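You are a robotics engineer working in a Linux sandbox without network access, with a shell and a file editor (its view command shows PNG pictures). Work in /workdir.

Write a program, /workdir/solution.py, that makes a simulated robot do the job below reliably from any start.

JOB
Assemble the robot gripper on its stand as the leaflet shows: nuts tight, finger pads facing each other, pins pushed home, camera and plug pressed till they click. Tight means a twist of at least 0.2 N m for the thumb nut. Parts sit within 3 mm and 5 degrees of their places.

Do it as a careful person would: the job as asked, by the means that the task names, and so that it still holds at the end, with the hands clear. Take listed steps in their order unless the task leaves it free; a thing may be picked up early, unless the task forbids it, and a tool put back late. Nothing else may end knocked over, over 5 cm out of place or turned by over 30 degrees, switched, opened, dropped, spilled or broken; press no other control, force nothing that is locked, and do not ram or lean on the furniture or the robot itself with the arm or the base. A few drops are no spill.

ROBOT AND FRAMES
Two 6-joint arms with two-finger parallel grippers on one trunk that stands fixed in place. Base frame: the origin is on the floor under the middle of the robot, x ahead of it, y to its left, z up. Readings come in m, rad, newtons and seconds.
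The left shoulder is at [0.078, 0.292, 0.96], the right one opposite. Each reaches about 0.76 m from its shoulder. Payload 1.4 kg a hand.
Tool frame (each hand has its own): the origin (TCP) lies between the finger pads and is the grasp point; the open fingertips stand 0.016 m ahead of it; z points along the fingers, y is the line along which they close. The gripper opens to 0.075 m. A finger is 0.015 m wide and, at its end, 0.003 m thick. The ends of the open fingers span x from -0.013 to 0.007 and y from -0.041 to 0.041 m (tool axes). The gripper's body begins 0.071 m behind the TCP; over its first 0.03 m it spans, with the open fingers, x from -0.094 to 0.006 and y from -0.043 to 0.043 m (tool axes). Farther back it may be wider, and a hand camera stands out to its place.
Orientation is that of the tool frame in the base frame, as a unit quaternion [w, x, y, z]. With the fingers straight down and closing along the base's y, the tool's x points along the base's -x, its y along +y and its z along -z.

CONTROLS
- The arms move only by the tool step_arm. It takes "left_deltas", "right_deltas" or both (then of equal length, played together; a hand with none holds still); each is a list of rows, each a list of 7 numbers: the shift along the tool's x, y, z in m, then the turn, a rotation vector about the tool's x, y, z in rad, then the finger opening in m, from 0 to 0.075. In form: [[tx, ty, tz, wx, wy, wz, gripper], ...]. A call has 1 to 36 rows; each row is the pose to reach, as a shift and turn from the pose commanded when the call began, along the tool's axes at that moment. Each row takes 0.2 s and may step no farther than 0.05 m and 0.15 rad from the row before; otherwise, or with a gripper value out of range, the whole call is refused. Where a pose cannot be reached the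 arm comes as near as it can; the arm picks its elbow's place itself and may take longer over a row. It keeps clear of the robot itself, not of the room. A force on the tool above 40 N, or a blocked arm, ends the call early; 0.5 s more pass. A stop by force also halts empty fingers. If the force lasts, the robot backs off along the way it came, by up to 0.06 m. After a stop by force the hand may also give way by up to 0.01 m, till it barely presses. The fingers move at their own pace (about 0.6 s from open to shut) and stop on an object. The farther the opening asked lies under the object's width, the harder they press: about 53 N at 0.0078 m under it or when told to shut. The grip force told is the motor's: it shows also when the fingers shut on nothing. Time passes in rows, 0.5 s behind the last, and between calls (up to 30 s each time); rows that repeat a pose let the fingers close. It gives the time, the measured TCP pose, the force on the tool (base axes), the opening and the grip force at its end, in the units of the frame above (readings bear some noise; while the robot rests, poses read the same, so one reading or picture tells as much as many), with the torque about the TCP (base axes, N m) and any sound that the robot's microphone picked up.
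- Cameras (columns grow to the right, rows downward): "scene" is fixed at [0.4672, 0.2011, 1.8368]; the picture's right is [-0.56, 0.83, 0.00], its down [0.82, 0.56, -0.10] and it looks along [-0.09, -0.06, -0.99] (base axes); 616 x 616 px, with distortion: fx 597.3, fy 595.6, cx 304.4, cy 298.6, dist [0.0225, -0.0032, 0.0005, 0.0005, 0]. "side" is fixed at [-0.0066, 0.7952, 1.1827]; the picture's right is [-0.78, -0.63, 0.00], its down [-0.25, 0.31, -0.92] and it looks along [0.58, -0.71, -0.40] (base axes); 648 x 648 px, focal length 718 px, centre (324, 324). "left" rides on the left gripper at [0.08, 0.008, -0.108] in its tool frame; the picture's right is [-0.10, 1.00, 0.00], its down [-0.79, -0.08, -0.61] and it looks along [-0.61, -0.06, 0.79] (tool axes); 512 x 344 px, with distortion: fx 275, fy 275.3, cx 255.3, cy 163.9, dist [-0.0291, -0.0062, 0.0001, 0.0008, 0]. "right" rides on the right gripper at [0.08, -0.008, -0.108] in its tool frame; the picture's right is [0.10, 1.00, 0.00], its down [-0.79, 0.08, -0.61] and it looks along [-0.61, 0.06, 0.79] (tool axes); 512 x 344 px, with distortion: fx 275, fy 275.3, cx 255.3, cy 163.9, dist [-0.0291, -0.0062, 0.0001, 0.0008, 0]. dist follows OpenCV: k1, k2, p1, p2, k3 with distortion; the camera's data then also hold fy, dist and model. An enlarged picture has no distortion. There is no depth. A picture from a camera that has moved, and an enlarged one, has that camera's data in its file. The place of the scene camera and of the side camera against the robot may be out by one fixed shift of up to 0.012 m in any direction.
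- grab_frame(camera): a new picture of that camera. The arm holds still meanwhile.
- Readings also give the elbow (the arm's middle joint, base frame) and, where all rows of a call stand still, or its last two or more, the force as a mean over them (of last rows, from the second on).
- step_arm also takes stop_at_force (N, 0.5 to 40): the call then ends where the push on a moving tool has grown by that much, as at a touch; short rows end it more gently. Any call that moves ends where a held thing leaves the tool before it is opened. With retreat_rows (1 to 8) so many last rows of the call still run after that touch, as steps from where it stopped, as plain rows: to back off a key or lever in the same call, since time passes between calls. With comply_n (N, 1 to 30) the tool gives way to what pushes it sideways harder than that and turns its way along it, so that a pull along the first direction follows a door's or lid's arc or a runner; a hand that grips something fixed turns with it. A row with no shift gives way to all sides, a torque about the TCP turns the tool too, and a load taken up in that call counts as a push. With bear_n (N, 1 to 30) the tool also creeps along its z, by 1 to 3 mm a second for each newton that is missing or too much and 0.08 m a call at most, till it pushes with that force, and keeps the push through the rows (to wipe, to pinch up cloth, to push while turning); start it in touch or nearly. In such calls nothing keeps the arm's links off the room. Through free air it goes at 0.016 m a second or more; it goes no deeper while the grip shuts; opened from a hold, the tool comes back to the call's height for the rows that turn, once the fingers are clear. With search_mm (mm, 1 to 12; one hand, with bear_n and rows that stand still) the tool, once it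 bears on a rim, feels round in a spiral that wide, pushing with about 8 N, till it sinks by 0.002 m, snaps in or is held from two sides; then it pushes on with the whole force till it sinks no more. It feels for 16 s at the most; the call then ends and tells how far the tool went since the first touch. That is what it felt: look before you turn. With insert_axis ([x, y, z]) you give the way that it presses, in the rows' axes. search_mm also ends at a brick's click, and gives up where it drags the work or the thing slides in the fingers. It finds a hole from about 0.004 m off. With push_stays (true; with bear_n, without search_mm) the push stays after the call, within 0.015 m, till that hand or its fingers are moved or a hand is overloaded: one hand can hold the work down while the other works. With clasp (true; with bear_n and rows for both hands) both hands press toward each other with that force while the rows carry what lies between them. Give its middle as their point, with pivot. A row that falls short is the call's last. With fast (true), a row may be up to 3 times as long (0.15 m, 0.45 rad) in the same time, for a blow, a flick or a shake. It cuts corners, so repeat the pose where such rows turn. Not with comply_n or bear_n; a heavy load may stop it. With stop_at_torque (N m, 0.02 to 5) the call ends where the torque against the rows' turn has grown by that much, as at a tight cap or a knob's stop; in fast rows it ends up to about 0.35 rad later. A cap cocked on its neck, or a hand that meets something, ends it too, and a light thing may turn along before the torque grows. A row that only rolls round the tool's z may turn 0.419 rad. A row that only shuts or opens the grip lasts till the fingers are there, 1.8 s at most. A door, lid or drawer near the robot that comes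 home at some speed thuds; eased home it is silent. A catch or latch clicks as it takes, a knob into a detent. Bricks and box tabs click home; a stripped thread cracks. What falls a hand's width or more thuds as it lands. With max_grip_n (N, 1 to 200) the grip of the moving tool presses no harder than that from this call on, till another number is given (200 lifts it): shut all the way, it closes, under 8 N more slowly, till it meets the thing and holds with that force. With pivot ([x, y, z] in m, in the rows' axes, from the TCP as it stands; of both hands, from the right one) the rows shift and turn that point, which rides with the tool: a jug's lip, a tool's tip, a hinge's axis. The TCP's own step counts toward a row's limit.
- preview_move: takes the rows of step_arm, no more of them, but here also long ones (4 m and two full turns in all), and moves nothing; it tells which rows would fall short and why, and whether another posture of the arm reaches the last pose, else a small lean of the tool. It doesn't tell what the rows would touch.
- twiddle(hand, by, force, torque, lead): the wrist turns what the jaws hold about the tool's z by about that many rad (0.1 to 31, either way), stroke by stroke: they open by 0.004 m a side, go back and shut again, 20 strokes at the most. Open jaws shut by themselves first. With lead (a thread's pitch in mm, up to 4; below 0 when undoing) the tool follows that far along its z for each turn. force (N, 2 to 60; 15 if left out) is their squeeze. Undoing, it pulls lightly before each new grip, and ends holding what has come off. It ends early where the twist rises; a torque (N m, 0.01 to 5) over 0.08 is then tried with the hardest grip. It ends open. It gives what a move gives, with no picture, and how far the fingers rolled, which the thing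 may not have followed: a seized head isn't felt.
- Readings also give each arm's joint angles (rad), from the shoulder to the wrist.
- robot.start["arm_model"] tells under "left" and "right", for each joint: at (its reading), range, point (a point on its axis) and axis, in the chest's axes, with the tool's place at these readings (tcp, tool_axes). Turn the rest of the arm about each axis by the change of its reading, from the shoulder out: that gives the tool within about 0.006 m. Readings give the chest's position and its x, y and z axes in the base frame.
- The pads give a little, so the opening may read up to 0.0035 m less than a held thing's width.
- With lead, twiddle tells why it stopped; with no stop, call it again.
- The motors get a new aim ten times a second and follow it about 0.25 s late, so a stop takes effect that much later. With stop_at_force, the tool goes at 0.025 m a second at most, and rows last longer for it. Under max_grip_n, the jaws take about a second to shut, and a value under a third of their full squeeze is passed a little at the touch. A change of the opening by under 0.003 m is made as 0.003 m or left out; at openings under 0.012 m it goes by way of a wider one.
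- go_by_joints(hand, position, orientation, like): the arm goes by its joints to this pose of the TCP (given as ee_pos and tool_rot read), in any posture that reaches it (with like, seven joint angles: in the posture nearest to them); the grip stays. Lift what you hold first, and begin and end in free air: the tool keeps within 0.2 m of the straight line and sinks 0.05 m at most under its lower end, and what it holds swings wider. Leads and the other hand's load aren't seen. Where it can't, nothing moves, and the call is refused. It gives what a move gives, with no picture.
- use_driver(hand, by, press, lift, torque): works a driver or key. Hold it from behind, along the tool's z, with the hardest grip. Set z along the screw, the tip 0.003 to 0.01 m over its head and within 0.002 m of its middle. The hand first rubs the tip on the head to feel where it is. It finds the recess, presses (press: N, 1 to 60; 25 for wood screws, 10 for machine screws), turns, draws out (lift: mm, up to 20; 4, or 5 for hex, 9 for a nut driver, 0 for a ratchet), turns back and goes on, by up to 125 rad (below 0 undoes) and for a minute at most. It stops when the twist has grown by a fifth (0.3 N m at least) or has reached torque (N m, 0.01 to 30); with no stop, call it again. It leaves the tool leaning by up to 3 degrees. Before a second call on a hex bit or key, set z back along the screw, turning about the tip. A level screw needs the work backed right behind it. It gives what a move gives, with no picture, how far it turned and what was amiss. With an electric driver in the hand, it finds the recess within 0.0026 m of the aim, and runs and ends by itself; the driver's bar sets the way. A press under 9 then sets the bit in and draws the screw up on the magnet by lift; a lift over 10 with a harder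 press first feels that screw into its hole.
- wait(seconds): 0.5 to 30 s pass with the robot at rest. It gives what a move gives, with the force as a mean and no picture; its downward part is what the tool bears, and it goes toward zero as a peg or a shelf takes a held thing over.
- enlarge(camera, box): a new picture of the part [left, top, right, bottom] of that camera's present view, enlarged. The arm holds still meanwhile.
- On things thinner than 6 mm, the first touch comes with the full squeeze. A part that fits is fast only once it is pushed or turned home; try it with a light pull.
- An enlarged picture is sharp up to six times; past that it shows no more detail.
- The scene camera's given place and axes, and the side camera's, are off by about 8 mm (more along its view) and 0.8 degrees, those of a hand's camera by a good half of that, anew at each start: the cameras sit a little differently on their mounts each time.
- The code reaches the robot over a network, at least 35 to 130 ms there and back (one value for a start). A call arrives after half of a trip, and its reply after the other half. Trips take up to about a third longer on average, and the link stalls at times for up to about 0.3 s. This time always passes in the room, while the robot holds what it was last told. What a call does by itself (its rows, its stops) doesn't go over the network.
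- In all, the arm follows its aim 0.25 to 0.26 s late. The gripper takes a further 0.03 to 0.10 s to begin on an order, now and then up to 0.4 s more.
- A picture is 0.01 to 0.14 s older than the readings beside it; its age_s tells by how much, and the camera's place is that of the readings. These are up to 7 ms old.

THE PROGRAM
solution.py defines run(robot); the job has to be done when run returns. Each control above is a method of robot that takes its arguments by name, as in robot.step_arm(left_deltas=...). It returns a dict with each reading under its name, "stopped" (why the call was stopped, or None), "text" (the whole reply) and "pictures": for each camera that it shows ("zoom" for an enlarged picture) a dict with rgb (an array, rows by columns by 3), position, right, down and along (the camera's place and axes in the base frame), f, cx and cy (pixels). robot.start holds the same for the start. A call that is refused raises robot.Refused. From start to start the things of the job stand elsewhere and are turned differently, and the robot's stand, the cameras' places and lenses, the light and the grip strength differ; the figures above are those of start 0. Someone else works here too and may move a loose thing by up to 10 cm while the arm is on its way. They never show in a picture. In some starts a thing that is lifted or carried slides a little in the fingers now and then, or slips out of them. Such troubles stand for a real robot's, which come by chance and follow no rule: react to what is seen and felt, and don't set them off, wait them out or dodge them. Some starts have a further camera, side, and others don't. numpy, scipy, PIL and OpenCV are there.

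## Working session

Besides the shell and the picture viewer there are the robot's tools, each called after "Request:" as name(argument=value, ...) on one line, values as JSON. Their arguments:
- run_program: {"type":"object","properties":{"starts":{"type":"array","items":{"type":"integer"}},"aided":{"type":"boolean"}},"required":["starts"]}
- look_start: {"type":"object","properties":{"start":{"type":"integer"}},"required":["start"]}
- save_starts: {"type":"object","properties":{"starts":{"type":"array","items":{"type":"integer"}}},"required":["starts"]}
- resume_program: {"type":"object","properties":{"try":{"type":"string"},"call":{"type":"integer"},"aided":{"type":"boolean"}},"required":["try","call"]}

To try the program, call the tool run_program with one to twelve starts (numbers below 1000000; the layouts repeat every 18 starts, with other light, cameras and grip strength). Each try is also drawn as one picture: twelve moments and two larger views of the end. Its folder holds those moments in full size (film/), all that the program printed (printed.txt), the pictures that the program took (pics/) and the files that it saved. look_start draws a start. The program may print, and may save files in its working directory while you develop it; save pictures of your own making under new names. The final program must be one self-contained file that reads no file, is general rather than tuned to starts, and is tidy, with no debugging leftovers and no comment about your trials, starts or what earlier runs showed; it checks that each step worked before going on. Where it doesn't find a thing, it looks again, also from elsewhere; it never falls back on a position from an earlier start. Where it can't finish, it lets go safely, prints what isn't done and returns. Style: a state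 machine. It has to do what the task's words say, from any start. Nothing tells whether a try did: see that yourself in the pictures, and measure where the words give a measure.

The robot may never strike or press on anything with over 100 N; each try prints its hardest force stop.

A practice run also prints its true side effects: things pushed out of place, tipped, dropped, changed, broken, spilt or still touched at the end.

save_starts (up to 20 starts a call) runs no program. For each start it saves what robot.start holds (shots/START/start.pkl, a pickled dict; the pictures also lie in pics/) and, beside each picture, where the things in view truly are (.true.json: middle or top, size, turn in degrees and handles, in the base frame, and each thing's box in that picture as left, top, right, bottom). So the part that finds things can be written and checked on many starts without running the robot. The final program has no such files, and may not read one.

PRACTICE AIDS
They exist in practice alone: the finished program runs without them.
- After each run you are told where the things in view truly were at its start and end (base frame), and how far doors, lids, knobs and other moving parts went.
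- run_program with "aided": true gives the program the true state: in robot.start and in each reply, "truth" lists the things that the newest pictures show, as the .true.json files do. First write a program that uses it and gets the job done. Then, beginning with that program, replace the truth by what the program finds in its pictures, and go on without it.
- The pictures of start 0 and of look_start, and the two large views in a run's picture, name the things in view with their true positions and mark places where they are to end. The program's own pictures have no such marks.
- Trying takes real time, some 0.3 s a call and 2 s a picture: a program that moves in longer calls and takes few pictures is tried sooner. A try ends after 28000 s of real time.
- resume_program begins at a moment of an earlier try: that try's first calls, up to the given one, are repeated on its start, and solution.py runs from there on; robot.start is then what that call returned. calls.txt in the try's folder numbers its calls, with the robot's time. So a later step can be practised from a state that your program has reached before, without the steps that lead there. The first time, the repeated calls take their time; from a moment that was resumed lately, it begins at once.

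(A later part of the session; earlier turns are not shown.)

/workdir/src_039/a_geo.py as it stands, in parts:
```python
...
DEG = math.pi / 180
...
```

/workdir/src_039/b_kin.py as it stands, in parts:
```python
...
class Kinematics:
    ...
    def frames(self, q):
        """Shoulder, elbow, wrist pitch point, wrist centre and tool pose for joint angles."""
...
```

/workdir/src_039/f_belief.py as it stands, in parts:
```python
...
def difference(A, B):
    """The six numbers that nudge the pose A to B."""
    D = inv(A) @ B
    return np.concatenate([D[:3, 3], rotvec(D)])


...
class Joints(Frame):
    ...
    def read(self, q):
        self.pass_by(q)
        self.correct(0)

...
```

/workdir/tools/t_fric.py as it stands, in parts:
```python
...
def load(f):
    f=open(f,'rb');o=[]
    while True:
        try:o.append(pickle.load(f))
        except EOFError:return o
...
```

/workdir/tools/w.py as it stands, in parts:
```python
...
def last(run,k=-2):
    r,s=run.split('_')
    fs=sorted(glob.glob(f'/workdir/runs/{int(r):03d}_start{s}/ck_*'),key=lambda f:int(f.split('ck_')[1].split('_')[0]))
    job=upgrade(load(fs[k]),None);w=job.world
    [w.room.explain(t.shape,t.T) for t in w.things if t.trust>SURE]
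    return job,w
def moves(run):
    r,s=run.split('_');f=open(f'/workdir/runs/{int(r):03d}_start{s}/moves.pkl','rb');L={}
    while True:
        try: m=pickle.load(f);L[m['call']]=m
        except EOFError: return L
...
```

```bash
cd /workdir; export OMP_NUM_THREADS=1; grep -E "^(70[5-9]|71[0-9])\|" runs/040_start80/log.txt | cut -c1-400; python3 tools/mv.py 40_80 705 730; cat src/z_dev.py; cat src/b_kin.py
```

```text
707 l q [0.346 1.123 0.665 1.207 1.582 1.8  ] aim-q [ -4  24 -35  41   2  -1] sag [-1  1 -6  6  0 -4]
713 l q [0.345 1.21  0.551 1.253 1.578 1.79 ] aim-q [ -1  45 -56  72  -2  -3] sag [ -2  17 -32  44  -1  -4]
715 l q [0.344 1.202 0.558 1.178 1.58  1.791] aim-q [  -1   59 -168  230    0   -3] sag [  0  34 -49  60   1  -1]
727 l q [0.486 0.561 1.344 0.832 1.821 0.763] aim-q [   3   40 -175  221   -5   -4] sag [  1  47 -60  60   3  -1]
730 l q [0.587 0.593 1.326 0.853 2.021 0.854] aim-q [  52   53 -164  190 -182   62] sag [  0  33 -60  60  -9  -1]


# ================================================================ DEV
import os, pickle, time, sys, traceback, glob
np.set_printoptions(precision=3, suppress=True, linewidth=200)
LOG = open("log.txt", "w", buffering=1)
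def log(*a): print(f"[{DEV['calls']}|{time.time()-DEV['t0']:.0f}]", *a, file=LOG)
DEV = {'calls': 0, 't0': time.time(), 'n': 0}
class Counting:
    def __init__(s, robot): s._r = robot
    def __getattr__(s, k):
        v = getattr(s._r, k)
        if k in ('start', 'Refused'): return v
        def call(**kw):
            r = v(**kw); DEV['calls'] += 1
            if k not in ('enlarge', 'grab_frame'):
                h = 'left' if 'left_deltas' in kw or kw.get('hand') == 'left' else 'right'
                rows = kw.get(h + '_deltas')
                o = {a: b for a, b in kw.items() if not a.endswith('_deltas')}
                extra = [l for l in r['text'].split('\n') if not l.startswith(('left_', 'right_', 'time', 'chest'))]
                log('  ', k.replace('step_arm', 'mv'), h[0], len(rows or ()), (np.array(rows[-1]) * [1e3, 1e3, 1e3, 57.3, 57.3, 57.3, 1e3]).round(1) if rows else '', o or '', 'F', r.get(h + '_mean force', r[h + '_wrist_force']), 'M', r[h + '_wrist_torque'], 'o', round(r[h + '_opening'] * 1e3, 1), r[h + '_grasp_force'], 'STOP ' + str(r['stopped']) if r['stopped'] else '', ' '.join(l for l in extra if 'allow a turn' not in l and l != r['stopped'])[:300])
            return r
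        return call
def _shared():
    d = {}
    for k, v in globals().items():
        if isinstance(v, Kind): d[k] = v; d[k + '.shape'] = v.shape
        elif isinstance(v, type) and v.__module__ == Kind.__module__: d[k] = v
    return d
def save_state(job, name):
    ids = {id(v): k for k, v in _shared().items()}; ids[id(job.world.scene.robot)] = 'robot'
    class P(pickle.Pickler):
        def persistent_id(s, o): return ids.get(id(o))
    w = job.world; room = w.room
    for e in [w.scene, *w.eyes.values()]: e.kept = []
    keep = room and (room.cells, room.voxels, room.maps)
    if room: room.cells = room.voxels = room.maps = None
    with open(f"ck_{DEV['calls']}_{name}.pkl", 'wb') as f: P(f).dump((DEV['calls'], job))
    if room: room.cells, room.voxels, room.maps = keep
def load_state(path, robot):
    d = _shared(); d['robot'] = robot
    class U(pickle.Unpickler):
        def persistent_load(s, k): return d[k]
    DEV['calls'], job = U(open(path, 'rb')).load()
    room = job.world.room
    if room: room.cells = room._grid(room.CELL, [1, 1, 0])[:, :, 0]; room.voxels = room._grid(room.VOXEL, [1, 1, 1])
    return job
def overlay(fit, name):
    pic, s = fit.picture, fit.sight
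    im = (255 * (pic.raw / 255.) ** 0.8).astype(np.uint8)
    if len(s.X) and s.found is not None:
        for p, w, k in zip(s.project(fit.M)[0], s.misses(fit.M, 1.5)[1], s.kind):
            x, y = np.round(p).astype(int)
            if 0 <= x < im.shape[1] and 0 <= y < im.shape[0]: im[y:y + 2, x:x + 2] = ((0, 255, 0) if k != CREASE else (0, 255, 255)) if w > 0.3 else (255, 0, 255)
    os.makedirs('ov', exist_ok=True); DEV['n'] += 1
    cv2.imwrite(f"ov/{DEV['n']:04d}_{DEV['calls']}_{name}.jpg", im[..., ::-1], [cv2.IMWRITE_JPEG_QUALITY, 92])
_fit = World.fit
def fit_logged(s, eye, frame, shape, blockers):
    M0 = frame.seen_from(eye.frame)[0]; sd = np.sqrt(np.diag(frame.doubt(eye.frame)))
    f = _fit(s, eye, frame, shape, blockers)
    name = frame.kind.name.split()[-1] + str(s.things.index(frame) if frame in s.things else '') if hasattr(frame, 'kind') else 'jaws'
    if f is not None:
        if DEV.get('rec') and name != 'jaws' and f.support > 0.25: pickle.dump((frame.kind.name, f.picture.raw, f.picture.f, f.picture.centre, f.picture.table, f.M, frame.doubt(eye.frame), blockers, eye.name, frame.parent is not None), open('fits.pkl', 'ab'))
        overlay(f, eye.name + '_' + name); d = difference(M0, f.M)
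        log(f"  fit#{DEV['n']} {eye.name} {name} sup {f.support:.2f} like {f.likeness:.2f} shown {f.shown*1e3:.0f} sur {f.surprise:.0f} z{f.picture.f/eye.lens.f:.1f} d", (d * [1e3, 1e3, 1e3, 57.3, 57.3, 57.3]).round(1), f"sd {np.linalg.norm(sd[:3])*1e3:.1f} {np.linalg.norm(sd[3:])*57.3:.1f}")
    return f
World.fit = fit_logged
_cand = World.candidates
def cand_logged(s, eye, kinds, *a, **k):
    out = _cand(s, eye, kinds, *a, **k)
    log('cand', eye.name, ' | '.join(f"{kd.name.split()[-1]} {m:.2f} {apply(T, kd.middle)[:2]}" for m, kd, T in out[:6]))
    return out
World.candidates = cand_logged
_send = Hand.send
def send_logged(s, aims, *a, **k):
    before = s.aim, s.q
    r = _send(s, aims, *a, **k)
    pickle.dump(dict(hand=s.name, before=before, aims=np.array(aims), q=s.q, sag=s.sag, W=np.r_[s.force @ s.told[:3, :3], 0, 0, 0], J=s.kinematics.jacobian(s.q), stop=r['stopped'], call=DEV['calls'], o=s.opening), open('moves.pkl', 'ab'))
    return r
Hand.send = send_logged
def off(A, B): return (difference(A, B) * [1e3, 1e3, 1e3, 57.3, 57.3, 57.3]).round(1)
def report(job):
    for t in job.world.things: log(t.kind.name, t.middle, f"yaw {heading(t.T[:3,0])/DEG:.1f} up", t.T[2, :3].round(2), f"trust {t.trust:.2f}")
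    for h in job.world.hands: log(h.name, 'off', h.joints.errors[:6] / DEG, 'tool', difference(pose(), h.tool.local)[:3] / MM, 'cam', difference(h.mount, h.camera.local)[:3] / MM)
def STATE(job, state):
    if state.__name__ in ('choose',): save_state(job, state.__name__)
    log('STATE', state.__name__)
    return None if DEV.get('until', lambda j, s: False)(job, state) else state()
def drive(job, state, until=lambda job, state: False):
    while state and not until(job, state):
        if state.__name__ in ('choose', 'bring'): save_state(job, state.__name__)
        log('STATE', state.__name__); state = state()
    save_state(job, 'end')
def resume(run, calls, robot):
    return upgrade(load_state(glob.glob(f'/workdir/runs/{run:03d}_*/ck_{calls}_*')[0], robot), robot)
def upgrade(job, robot):
    job.robot = robot
    for s, n in zip(job.steps, leaflet()):
        s.seat, s.depth, s.push, s.turns, s.lead, s.clicks, s.slack = n.seat, n.depth, n.push, n.turns, n.lead, n.clicks, n.slack
        for k, v in vars(n).items(): vars(s).setdefault(k, v)
    for h in job.world.hands: vars(h).setdefault('clicks', 0); h.kinematics.range[0, 1] = 1.25; h.kinematics.range[2, 0] = 0.39
    if job.world.room and not hasattr(job.world.room, 'leaflet'): job.world.room.shaded = np.zeros_like(job.world.room.floor); job.world.room.leaflet = job.world.room._leaflet()
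    for t in job.world.things: vars(t).setdefault('explained', np.zeros(3))
    for k, v in dict(banned=[], sought=set(), lost_at=None, taken_from=None, engaged=False, mishaps=0).items(): vars(job).setdefault(k, v)
    return job
def run(robot):
    robot = Counting(robot)
    try:
        exec(open('/workdir/exp.py').read(), {**globals(), 'robot': robot})
    except Exception:
        traceback.print_exc(file=LOG); print(traceback.format_exc()[-600:])


# ---------------------------------------------------------------- kinematics

class Kinematics:
    """Closed-form kinematics of one arm, with its sizes taken from the robot's arm model."""

    JOINTS = [0, 1, 3, 4, 5, 6]
    INWARD = 1.25

    def __init__(self, model, chest):
        P = np.array(model["point"]) + chest
        A = np.array(model["axis"])
        at = np.array(model["at"])
        tool = np.array(model["tool_axes"]).T
        self.range = np.array(model["range"])[self.JOINTS]
        self.range[0, 1] = min(self.range[0, 1], self.INWARD)
        self.foot = P[0]
        self.side = float(np.sign(A[0][2]))
        self.shoulder = (np.hypot(*(P[1] - P[0])[:2]), P[1][2])
        self.upper = np.linalg.norm(P[3] - P[1])
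        self.fore = np.linalg.norm(P[4] - P[3])
        out = np.array([math.cos(self.side * at[0]), math.sin(self.side * at[0]), 0])
        self.crook = at[1] + at[3] - math.atan2((P[4] - P[3]) @ out, (P[4] - P[3])[2])
        self.range[2, 0] = self.crook + 0.15
        wrist = P[5] + A[5] * ((P[6] - P[5]) @ A[5])
        self.link = np.linalg.norm(wrist - P[4])
        self.reach = tool.T @ (np.array(model["tcp"]) + chest - wrist)

    def frames(self, q):
        """Shoulder, elbow, wrist pitch point, wrist centre and tool pose for joint angles."""
        q0, q1, q2, q3, q4, q5 = np.moveaxis(np.asarray(q, float)[..., None], -2, 0)
        c, s = np.cos(self.side * q0), np.sin(self.side * q0)
        out, across = EX * c + EY * s, EY * c - EX * s

        def way(a):
            return out * np.sin(a) + EZ * np.cos(a)

        shoulder = np.array([*self.foot[:2], self.shoulder[1]]) + out * self.shoulder[0]
        elbow = shoulder + self.upper * way(q1)
        pitch = elbow + self.fore * way(q1 + q2 - self.crook)
        link, x = way(q1 + q2 + q3), way(q1 + q2 + q3 + math.pi / 2)
        wrist = pitch + self.link * link
        z = link * np.sin(q4) + self.side * across * np.cos(q4)
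        y = across * np.sin(q4) - self.side * link * np.cos(q4)
        c, s = np.cos(self.side * q5), np.sin(self.side * q5)
        T = np.zeros(z.shape[:-1] + (4, 4))
        T[..., :3, :3] = np.stack([c * x + s * y, c * y - s * x, z], -1)
        T[..., :3, 3], T[..., 3, 3] = wrist + T[..., :3, :3] @ self.reach, 1
        return shoulder, elbow, pitch, wrist, T

    def jacobian(self, q):
        """How the tool moves in its own frame with each joint."""
        T, *others = self.frames(q + 1e-5 * np.eye(7, 6, -1))[-1]
        return np.array([difference(T, other) for other in others]).T * 1e5

    def solve(self, T, offsets=0.0):
        """Joint angles for tool poses, and how far inside its limits the arm stays (rad; below 0: out of reach).

        A nearly straight elbow or wrist counts as a limit too, since the arm then neither moves nor feels well.
        """
        R = T[..., :3, :3]
        wrist = T[..., :3, 3] - R @ self.reach - [*self.foot[:2], self.shoulder[1]]
        az = np.arctan2(wrist[..., 1], wrist[..., 0])
        c, s = np.cos(az), np.sin(az)
        total = np.arctan2(R[..., 0, 2] * c + R[..., 1, 2] * s, R[..., 2, 2]) % (2 * math.pi)
        q4 = np.arccos(np.clip(self.side * (R[..., 1, 2] * c - R[..., 0, 2] * s), -1, 1))
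        r = np.hypot(wrist[..., 0], wrist[..., 1]) - self.shoulder[0] - self.link * np.sin(total)
        h = wrist[..., 2] - self.link * np.cos(total)
        k = (r * r + h * h - self.upper ** 2 - self.fore ** 2) / (2 * self.upper * self.fore)
        bend = np.arccos(np.clip(k, -1, 1))
        q1 = np.arctan2(r, h) - np.arctan2(self.fore * np.sin(bend), self.upper + self.fore * np.cos(bend))
        q2 = bend + self.crook
        x = np.stack([c * np.cos(total), s * np.cos(total), -np.sin(total)], -1)
        q5 = self.side * np.arctan2(-(x * R[..., 1]).sum(-1), (x * R[..., 0]).sum(-1))
        q = np.stack([self.side * az, q1, q2, total - q1 - q2, q4, q5], -1) - offsets
        room = np.minimum(q - self.range[:, 0], self.range[:, 1] - q).min(-1)
        elbow = np.where(k < 1, np.minimum(bend, q[..., 2] - self.crook), 1 - k)
        return q, np.minimum(room, (np.minimum(elbow, math.pi / 2 - np.abs(q[..., 4] - math.pi / 2)) - 0.25) / 2)
```

```bash
cd /workdir; export OMP_NUM_THREADS=1; grep -E "^\[(70[5-9]|71[0-9])\|" runs/040_start80/log.txt | grep -v 'fit#' | cut -c1-460
```

```text
[705|1182] cand scene 
[706|1183] PLAN padded finger left 5.0 True take [ 0.006  0.001 -1.   ] leave [-0.002 -0.001 -1.   ] [0.478 0.092 0.831]
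[706|1183] STATE take
[706|1184] route 4 1.5
[707|1187]    mv l 29 [ -25.    66.8  119.3  -17.1    0.2 -169.9   40. ]  F [-9.2, 3.6, -1.0] M [-0.04, -0.06, -0.02] o 40.0 0.1  
[711|1190] examine padded finger 0.02 sur 1 0.57 [-2.2 14.4  0.   0.4 -0.6 -1.3]
[713|1191]    mv l 1 [ 1.7  5.4 20.4 -2.9 -0.2  0.8 40. ]  F [-3.6, 1.6, 0.8] M [-0.04, -0.16, 0.01] o 40.0 0.1  
[714|1192] STATE back_off
[715|1192]    mv l 3 [ -0.3  -3.1 -23.3   0.9   0.   -0.1  40. ]  F [-24.1, 10.0, -6.0] M [-0.25, -0.67, 0.03] o 40.0 0.0  
[716|1193] examine padded finger 0.12 sur 5 0.25 [-27.5 -23.4   8.8  64.7  76.2  77.4]
[716|1193] STATE choose
[718|1196] STATE find
```

```bash
cd /workdir; export OMP_NUM_THREADS=1; cat > tools/sag.py <<'E'
import sys,pickle,glob,numpy as np
np.set_printoptions(precision=2,suppress=True,linewidth=200)
for d in sorted(sum([glob.glob(f'/workdir/runs/{r}_start*') for r in sys.argv[1:]],[])):
    f=open(d+'/moves.pkl','rb');L=[]
    while True:
        try: L.append(pickle.load(f))
        except EOFError: break
    out=[]
    for h in ('left','right'):
        M=[m for m in L if m['hand']==h]
        s=np.array([np.abs(m['sag']).max() for m in M]); c=np.array([m['call'] for m in M])
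        big=s>0.035
        runs=[];k=0
        while k<len(s):
            if big[k]:
                j=k
                while j<len(s) and big[j]: j+=1
                runs.append(f"{c[k]}+{j-k}({s[k:j].max()*1e3:.0f},q2={M[k]['q'][2]:.2f})");k=j
            else: k+=1
        out.append(f"{h[0]} p90 {np.percentile(s,90)*1e3:.0f} "+' '.join(runs))
    print(d[-11:],' | '.join(out))
E
python3 tools/sag.py 039 040; grep -E "^\[(70[6-9]|71[0-6])\|" runs/040_start80/log.txt | cut -c1-160
```

```text
039_start54 l p90 15  | r p90 17 1215+5(46,q2=1.23)
039_start55 l p90 21  | r p90 16 
039_start57 l p90 15 303+14(40,q2=1.07) | r p90 14 
039_start59 l p90 23 803+2(58,q2=1.94) 871+1(35,q2=2.03) 903+1(35,q2=2.03) 1015+1(36,q2=1.20) 1252+11(60,q2=1.97) 1426+3(35,q2=1.88) | r p90 19 1711+7(42,q2=1.32)
039_start60 l p90 11 340+6(40,q2=2.00) | r p90 21 760+3(47,q2=0.64) 775+1(49,q2=0.76) 788+11(36,q2=0.81)
039_start61 l p90 18  | r p90 17 616+1(39,q2=1.18) 860+2(40,q2=0.81)
039_start64 l p90 15 249+3(42,q2=0.96) | r p90 18 314+1(36,q2=0.93)
039_start65 l p90 23 725+1(43,q2=0.83) 741+2(60,q2=0.96) 868+1(36,q2=0.91) 902+10(60,q2=1.10) 1261+3(46,q2=0.69) | r p90 25 976+1(35,q2=0.72) 1057+16(60,q2=0.37)
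039_start67 l p90 16  | r p90 13 
039_start68 l p90 18  | r p90 14 1273+1(50,q2=0.83) 1309+2(37,q2=1.18)
039_start69 l p90 17  | r p90 29 239+1(36,q2=1.15) 491+2(36,q2=1.69) 505+2(40,q2=1.69) 521+4(38,q2=1.69) 1254+1(46,q2=0.86)
039_start71 l p90 46 451+25(52,q2=1.11) | r p90 13 
040_start72 l p90 17  | r p90 23 
040_start74 l p90 13  | r p90 24 811+1(60,q2=0.70)
040_start76 l p90 14  | r p90 19 
040_start77 l p90 19 1178+1(44,q2=1.41) | r p90 23 646+2(40,q2=1.38) 1128+1(41,q2=0.86) 1138+3(55,q2=0.73)
040_start79 l p90 18  | r p90 24 654+8(36,q2=1.41)
040_start80 l p90 60 713+74(60,q2=0.55) | r p90 36 863+6(55,q2=1.73)
040_start81 l p90 44 452+26(45,q2=1.13) 1123+1(37,q2=1.05) 1129+6(60,q2=0.72) | r p90 13 
040_start83 l p90 14  | r p90 13 
040_start84 l p90 19 346+1(36,q2=0.89) 357+9(36,q2=0.95) 543+1(35,q2=1.53) | r p90 44 248+2(44,q2=2.00) 435+2(35,q2=1.55) 439+8(51,q2=1.55) 449+32(57,q2=0.88) 487+9(49,q2=1.54) 754+1(42,q2=1.45) 1062+2(45,q2=2.00)
040_start86 l p90 20  | r p90 14 
040_start88 l p90 17 388+22(48,q2=0.91) | r p90 15 
040_start89 l p90 47 464+23(47,q2=1.14) | r p90 14 
[706|1183]   fit#295 scene plug11 sup 0.62 like 0.75 shown 118 sur 0 z5.9 d [-0. -0.  0. -0. -0.  0.] sd 0.4 0.6
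[706|1183]   fit#296 scene finger13 sup 0.58 like 0.82 shown 272 sur 0 z5.9 d [-0.  -0.1 -0.  -0.   0.   0. ] sd 0.3 0.2
[706|1183] PLAN padded finger left 5.0 True take [ 0.006  0.001 -1.   ] leave [-0.002 -0.001 -1.   ] [0.478 0.092 0.831]
[706|1183] STATE take
[706|1184] route 4 1.5
[707|1187]    mv l 29 [ -25.    66.8  119.3  -17.1    0.2 -169.9   40. ]  F [-9.2, 3.6, -1.0] M [-0.04, -0.06, -0.02] o 40.0 0.1  
[709|1188]   fit#297 left jaws sup 0.55 like 0.00 shown 258 sur 0 z1.8 d [ 0.  0. -0.  0. -0.  0.] sd 0.1 0.2
[710|1189]   fit#298 left stand0 sup 0.20 like 0.80 shown 459 sur 0 z1.5 d [ 0.1  0.3  0.5  0.1 -0.  -0. ] sd 1.0 0.2
[710|1189]   fit#299 left plate3 sup 0.17 like 0.50 shown 216 sur 0 z1.5 d [ 0.   0.2 -0.  -0.   0.   0.1] sd 1.0 0.4
[711|1190] examine padded finger 0.02 sur 1 0.57 [-2.2 14.4  0.   0.4 -0.6 -1.3]
[712|1191]   fit#300 left finger13 sup 0.62 like 0.92 shown 263 sur 3 z1.6 d [  2.2 -15.4  -5.6  -1.5   0.5   0.9] sd 21.2 5.1
[713|1191]    mv l 1 [ 1.7  5.4 20.4 -2.9 -0.2  0.8 40. ]  F [-3.6, 1.6, 0.8] M [-0.04, -0.16, 0.01] o 40.0 0.1  
[714|1192]   fit#301 left finger13 sup 0.11 like 0.19 shown 263 sur 0 z3.9 d [ 0.9 -1.6 -2.2 -0.3 -0.2  0. ] sd 0.9 0.9
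[714|1192] STATE back_off
[715|1192]    mv l 3 [ -0.3  -3.1 -23.3   0.9   0.   -0.1  40. ]  F [-24.1, 10.0, -6.0] M [-0.25, -0.67, 0.03] o 40.0 0.0  
[716|1193] examine padded finger 0.12 sur 5 0.25 [-27.5 -23.4   8.8  64.7  76.2  77.4]
[716|1193]   fit#302 left finger13 sup 0.24 like 0.17 shown 272 sur 5 z3.1 d [-1.5 -3.8  0.  -0.5 -0.3  1.7] sd 3.0 3.2
[716|1193] STATE choose
```

```bash
cd /workdir; export OMP_NUM_THREADS=1; python3 tools/st.py 40 | cut -c1-700
```

```text
040_start72 SURVEY FIND263 | 292 fing l4~ | 355 came l12~ | 411 plat l2 p1 z1.2 | 470 brac l5 p1 z1.3 | 535 body l0 p1 z0.8 | 623 nut l1 p1 s34 z0.8 | 893 nut r18 p1 s33 z0.7 | 1139 fing l0 p1 z-0.1 | 1204 fing l15 p2 z-0.0 | 1262 pin r3 p1 z0.5 | 1326 pin r13 p1 z0.7 | 1402 came l6~ | 1432 came l2 p1 "snap z-0.3 | 1504 plug r16 p3 "snap z-0.3 FINISH1628 

040_start74 SURVEY FIND224 | 356 came l18~ !the wrist camera has left the hand RECOVER FIND417 | 491 plat r2 p1 z0.8 | 562 brac r2 p1 z0.1 | 613 body r0 FIND627 | 663 body r0 p2 z0.8 | 728 nut r2 p1 s41 z0.5 | 1040 nut l3 p2 s32 z0.6 | 1334 fing r1 p2 z-0.1 | 1404 fing r5 p1 z-0.1 | 1461 pin r3 p1 z0.8 | 1532 pin r3 p1 z3.2 REGRIP z1.0 | 1641 came l6~ | 1687 came l1 p1 "snap z0.1 | 1782 plug r21 p1 z3.2 REGRIP "snap z-0.2 FINISH1946 

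040_start76 SURVEY FIND294 | 529 came l17~ | 608 plug l10~ | 645 plat l3 p1 z0.7 | 698 brac l2 p1 z0.5 | 737 body l0 p1 z1.0 FIND780 | 895 nut l2 p1 s37 z0.6 | 1194 nut r3 p1 s32 z0.7 | 1462 fing l0 p1 z-0.2 | 1514 fing l8~ | 1544 fing l2 p1 z-0.9 | 1598 pin l3 p1 z0.7 | 1666 pin l8 p1 z0.8 | 1742 came l6~ | 1775 came l2 p1 "snap z0.1 | 1841 plug l4 p2 "snap z-0.6 FINISH1942 

040_start77 SURVEY | 256 nut l6~ | 353 pin l9~ BACK_OFF FIND379 | 427 came l15~ | 482 plat l2 p1 z0.7 | 542 brac l8~ | 588 brac l2 p1 z0.4 | 640 body l0 p1 z0.9 | 703 nut l2 p1 s37 z0.4 | 979 nut r4 p1 s37 z0.9 | 1268 fing l1 p1 z-0.3 | 1318 fing l2 p1 z-1.5 | 1376 pin l4 p1 z1.2 | 1450 pin r12~ | 1486 pin l3 p1 z0.8 | 1557 came l6~ | 1589 came l2 p1 "snap z0.0 | 1679 plug r14~ BACK_OFF | 1698 plug r15~ !the link plug has shifted in the jaws RECOVER | 1743 plug l12 p5 "snap z-0.4 FINISH1901 

040_start79 SURVEY | 289 came l14~ | 347 plat l2 p1 z0.5 | 406 brac r12~ | 451 brac l5 p1 z0.3 | 526 body l0 p1 z1.0 | 611 nut l3 p1 s34 z0.6 | 881 nut r4 p1 s33 z0.7 | 1154 fing l1 p6 z-0.3 | 1233 fing r1 p1 z-0.0 | 1280 pin l3 p1 z0.7 | 1341 pin r3 p1 z1.0 | 1417 came r7~ | 1453 came r1 p1 "snap z0.3 | 1524 plug r4 | 1532 plug r4 p2 "snap z-0.7 FINISH1633 

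040_start80 SURVEY | 273 came l12~ | 346 plat l2 p1 z1.1 | 394 brac l2 p1 z0.7 | 462 body l0 !the gripper body has shifted in the jaws RECOVER p1 z1.5 | 543 nut l1 p1 s37 z0.7 | 839 nut l3 p1 s49 z0.8 | 1121 fing l0 p1 z-0.2 | 1183 fing l5 BACK_OFF FIND1196 | 1260 fing r6~ | 1297 fing l1 !something holds the hand back RECOVER | 1325 fing l1 | 1335 fing r1 p1 z-0.4 | 1400 pin l3 !something holds the hand back RECOVER | 1422 pin l3 !something holds the hand back RECOVER | 1435 pin l3 !something holds the hand back RECOVER | 1448 pin l3 !something holds the hand back RECOVER | 1463 pin l3 !something holds the hand back RECOVER | 1476 pin l3 !something holds the hand back RECOVER | 1490 pin l3 !

040_start81 SURVEY | 256 plat l8~ BACK_OFF FIND283 | 307 plat l9~ | 379 nut r20~ | 453 fing r4~ | 521 plat r2 p1 z1.3 | 581 brac r2 p1 z0.9 | 626 body l1 p2 z0.9 | 722 nut r2 p2 s30 z0.6 | 1004 nut r12 p1 s77 z0.4 | 1360 fing r0 p2 z-0.1 | 1414 fing r3 p1 z0.3 | 1506 pin r2 p14 z0.4 | 1646 pin r4 p1 z0.2 | 1709 came l26~ | 1753 came r6~ | 1793 came r1 p1 "snap z0.1 | 1874 plug r10~ | 1903 plug r4 p1 "snap z-0.5 FINISH1982 

040_start83 SURVEY | 248 plat l2 p1 z0.3 | 305 brac l4 p1 z0.0 | 373 body l0 p2 z0.5 | 456 nut l3 p1 s43 z0.4 | 840 nut l9~ | 873 nut r4 p1 s39 z0.1 | 1146 fing l0 p2 z-0.2 | 1215 fing l16~ | 1252 fing l1 p1 z-0.3 | 1304 pin l3 p1 z0.6 | 1364 pin l6 p32 WITHDRAW PUT_BACK | 1582 pin l6 p1 z0.8 | 1694 came l15~ | 1729 came l6~ | 1760 came l2 p1 "snap z-0.1 | 1841 plug r17~ | 1883 plug l4 p1 "snap z-0.8 FINISH1965 

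040_start84 SURVEY | 290 plat l3 p1 z0.3 | 350 brac r8~ | 399 brac l2 p1 z0.1 | 459 body l0 p1 z0.5 | 537 nut r3 p1 s29 z0.3 | 846 nut l3 p1 s37 z0.3 | 1164 fing l0 p1 z0.9 | 1219 fing l5~ | 1256 fing r1 p23 z0.8 | 1518 pin r3 p1 z2.3 REGRIP z0.9 | 1626 pin r7 p1 z0.6 | 1710 came l9~ | 1742 came r2 p1 "snap z0.0 | 1839 plug l5 p1 "snap z-0.8 FINISH1933 

040_start86 SURVEY | 275 plat l2 p1 z1.1 | 339 brac l2 p1 z0.5 | 397 body l0 p1 z0.6 | 483 nut l2 p1 s34 z0.5 | 814 nut r3 p1 s27 z0.8 | 1065 fing l0 p1 z-0.4 | 1115 fing l5~ | 1145 fing r0 p1 z-0.0 | 1221 pin r3 p1 z0.7 | 1288 pin r8~ | 1318 pin l3 p1 z0.5 | 1385 came l14~ | 1418 came r6~ | 1458 came r1 p1 "snap z0.1 | 1537 plug r11~ | 1570 plug r7 p4 "snap z-0.6 FINISH1708 

040_start88 SURVEY | 250 fing l5~ | 349 came r9~ | 414 plat r3 p1 z2.7 | 468 brac r2 p1 z0.5 | 530 body l1 p1 z1.1 | 650 nut r3 p1 s33 z1.3 | 926 nut r7~ | 966 nut l3 p1 s36 z1.2 | 1261 fing r0 p1 z-0.5 | 1328 fing l1 p1 z-0.3 | 1380 pin r3 p1 z1.2 | 1464 pin r12~ | 1494 pin r3 p1 z1.9 REGRIP z2.0 REGRIP z1.2 | 1646 came l2 p1 z1.7 REGRIP "snap z0.4 | 1847 plug r24~ | 1877 plug r4 p5 "snap z-0.9 FINISH2018 

040_start89 SURVEY | 266 plat l8~ | 341 nut r18~ | 437 plug r10~ | 494 plat r3 p1 z0.6 | 540 brac r2 p1 z0.6 | 587 body l1 p1 z1.4 | 683 nut r2 p3 s36 z0.7 | 993 nut r14 p1 s78 z0.4 | 1360 fing r0 p1 z-0.3 | 1411 fing l1 p3 z-0.2 | 1479 pin r2 p21 z0.2 | 1663 pin r2 p1 z0.4 | 1726 came r10~ | 1761 came l6~ | 1800 came r1 p1 "snap z0.1 | 1886 plug r4 p1 "snap z-0.6 FINISH1969 
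```

```bash
cd /workdir; export OMP_NUM_THREADS=1; cat > /tmp/s2.py <<'E'
exec(open('/workdir/tools/w.py').read())
job,w=last('40_80')
K={h.name:h.kinematics for h in w.hands}
for d in sorted(glob.glob('/workdir/runs/039_*')+glob.glob('/workdir/runs/040_*')):
    L=moves(str(int(d[-11:-8]))+'_'+d[-2:])
    out=[];al=[]
    for c,m in L.items():
        if m['stop'] or np.abs(m['before'][1]-m['q']).max()<0.15: continue
        k=K[m['hand']];e=difference(k.frames(m['q'])[-1],k.frames(m['aims'][-1])[-1])
        t,r=np.linalg.norm(e[:3])*1e3,np.linalg.norm(e[3:])/DEG
        al.append((t,r))
        if t>14 or r>2.3: out.append(f"{c}{m['hand'][0]}:{t:.0f}/{r:.1f}")
    print(d[-11:],np.percentile(al,95,axis=0).round(1),' '.join(out[:9]),len(out))
E
python3 /tmp/s2.py
```

```text
039_start54 [5. 1.] 660l:1/4.8 669l:6/3.7 2
039_start55 [6.1 1.2] 489l:14/2.5 1
039_start57 [6.  1.1] 297l:28/4.4 299l:27/4.5 586r:2/3.4 3
039_start59 [6. 1.] 547l:3/2.9 674r:2/2.3 2
039_start60 [5.1 1.1] 336l:12/2.6 378r:19/3.7 2
039_start61 [5.9 1.2] 459l:19/3.5 727r:2/3.4 2
039_start64 [5.8 1.2] 368l:20/3.0 659r:4/3.7 2
039_start65 [7.1 1.5] 306l:14/2.9 568r:12/2.8 737l:33/6.2 1053r:24/2.8 4
039_start67 [5.7 1. ] 475l:16/2.1 861r:2/3.0 870r:4/3.1 3
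039_start68 [6.4 1.2] 316l:15/1.9 654r:3/3.9 663r:3/3.1 672r:6/3.2 681r:4/3.0 690r:3/2.7 699r:3/2.9 708r:3/2.6 8
039_start69 [8.2 1.5] 401l:24/3.9 403l:23/3.6 564r:7/2.8 3
039_start71 [5.3 1. ] 448l:32/4.9 1
040_start72 [5.1 1.2] 686r:4/2.9 1
040_start74 [6.9 1.1]  0
040_start76 [6.8 1. ] 877r:6/2.4 1
040_start77 [5.2 1.1] 737r:2/3.9 746r:3/3.4 2
040_start79 [5.9 1.1] 384l:19/3.1 660r:4/2.3 2
040_start80 [35.5  4.7] 344l:16/2.6 491l:6/3.2 727l:26/5.0 730l:58/11.8 745l:29/4.8 771l:61/4.2 808l:59/4.8 809l:40/4.7 814l:42/4.3 32
040_start81 [5.8 1. ] 449l:31/4.9 1
040_start83 [6.4 1.1] 294l:15/2.9 553r:14/1.9 2
040_start84 [9.8 2.4] 442r:7/2.4 444r:8/2.5 446r:11/2.4 459r:7/2.3 461r:8/2.4 463r:7/2.6 465r:9/2.5 467r:8/2.6 469r:7/2.4 14
040_start86 [5.9 1.1] 445l:1/3.0 1
040_start88 [6.5 1. ] 384l:31/5.1 386l:27/4.9 698l:1/2.5 3
040_start89 [5.8 1.1] 457l:29/4.3 626r:3/3.1 2
```

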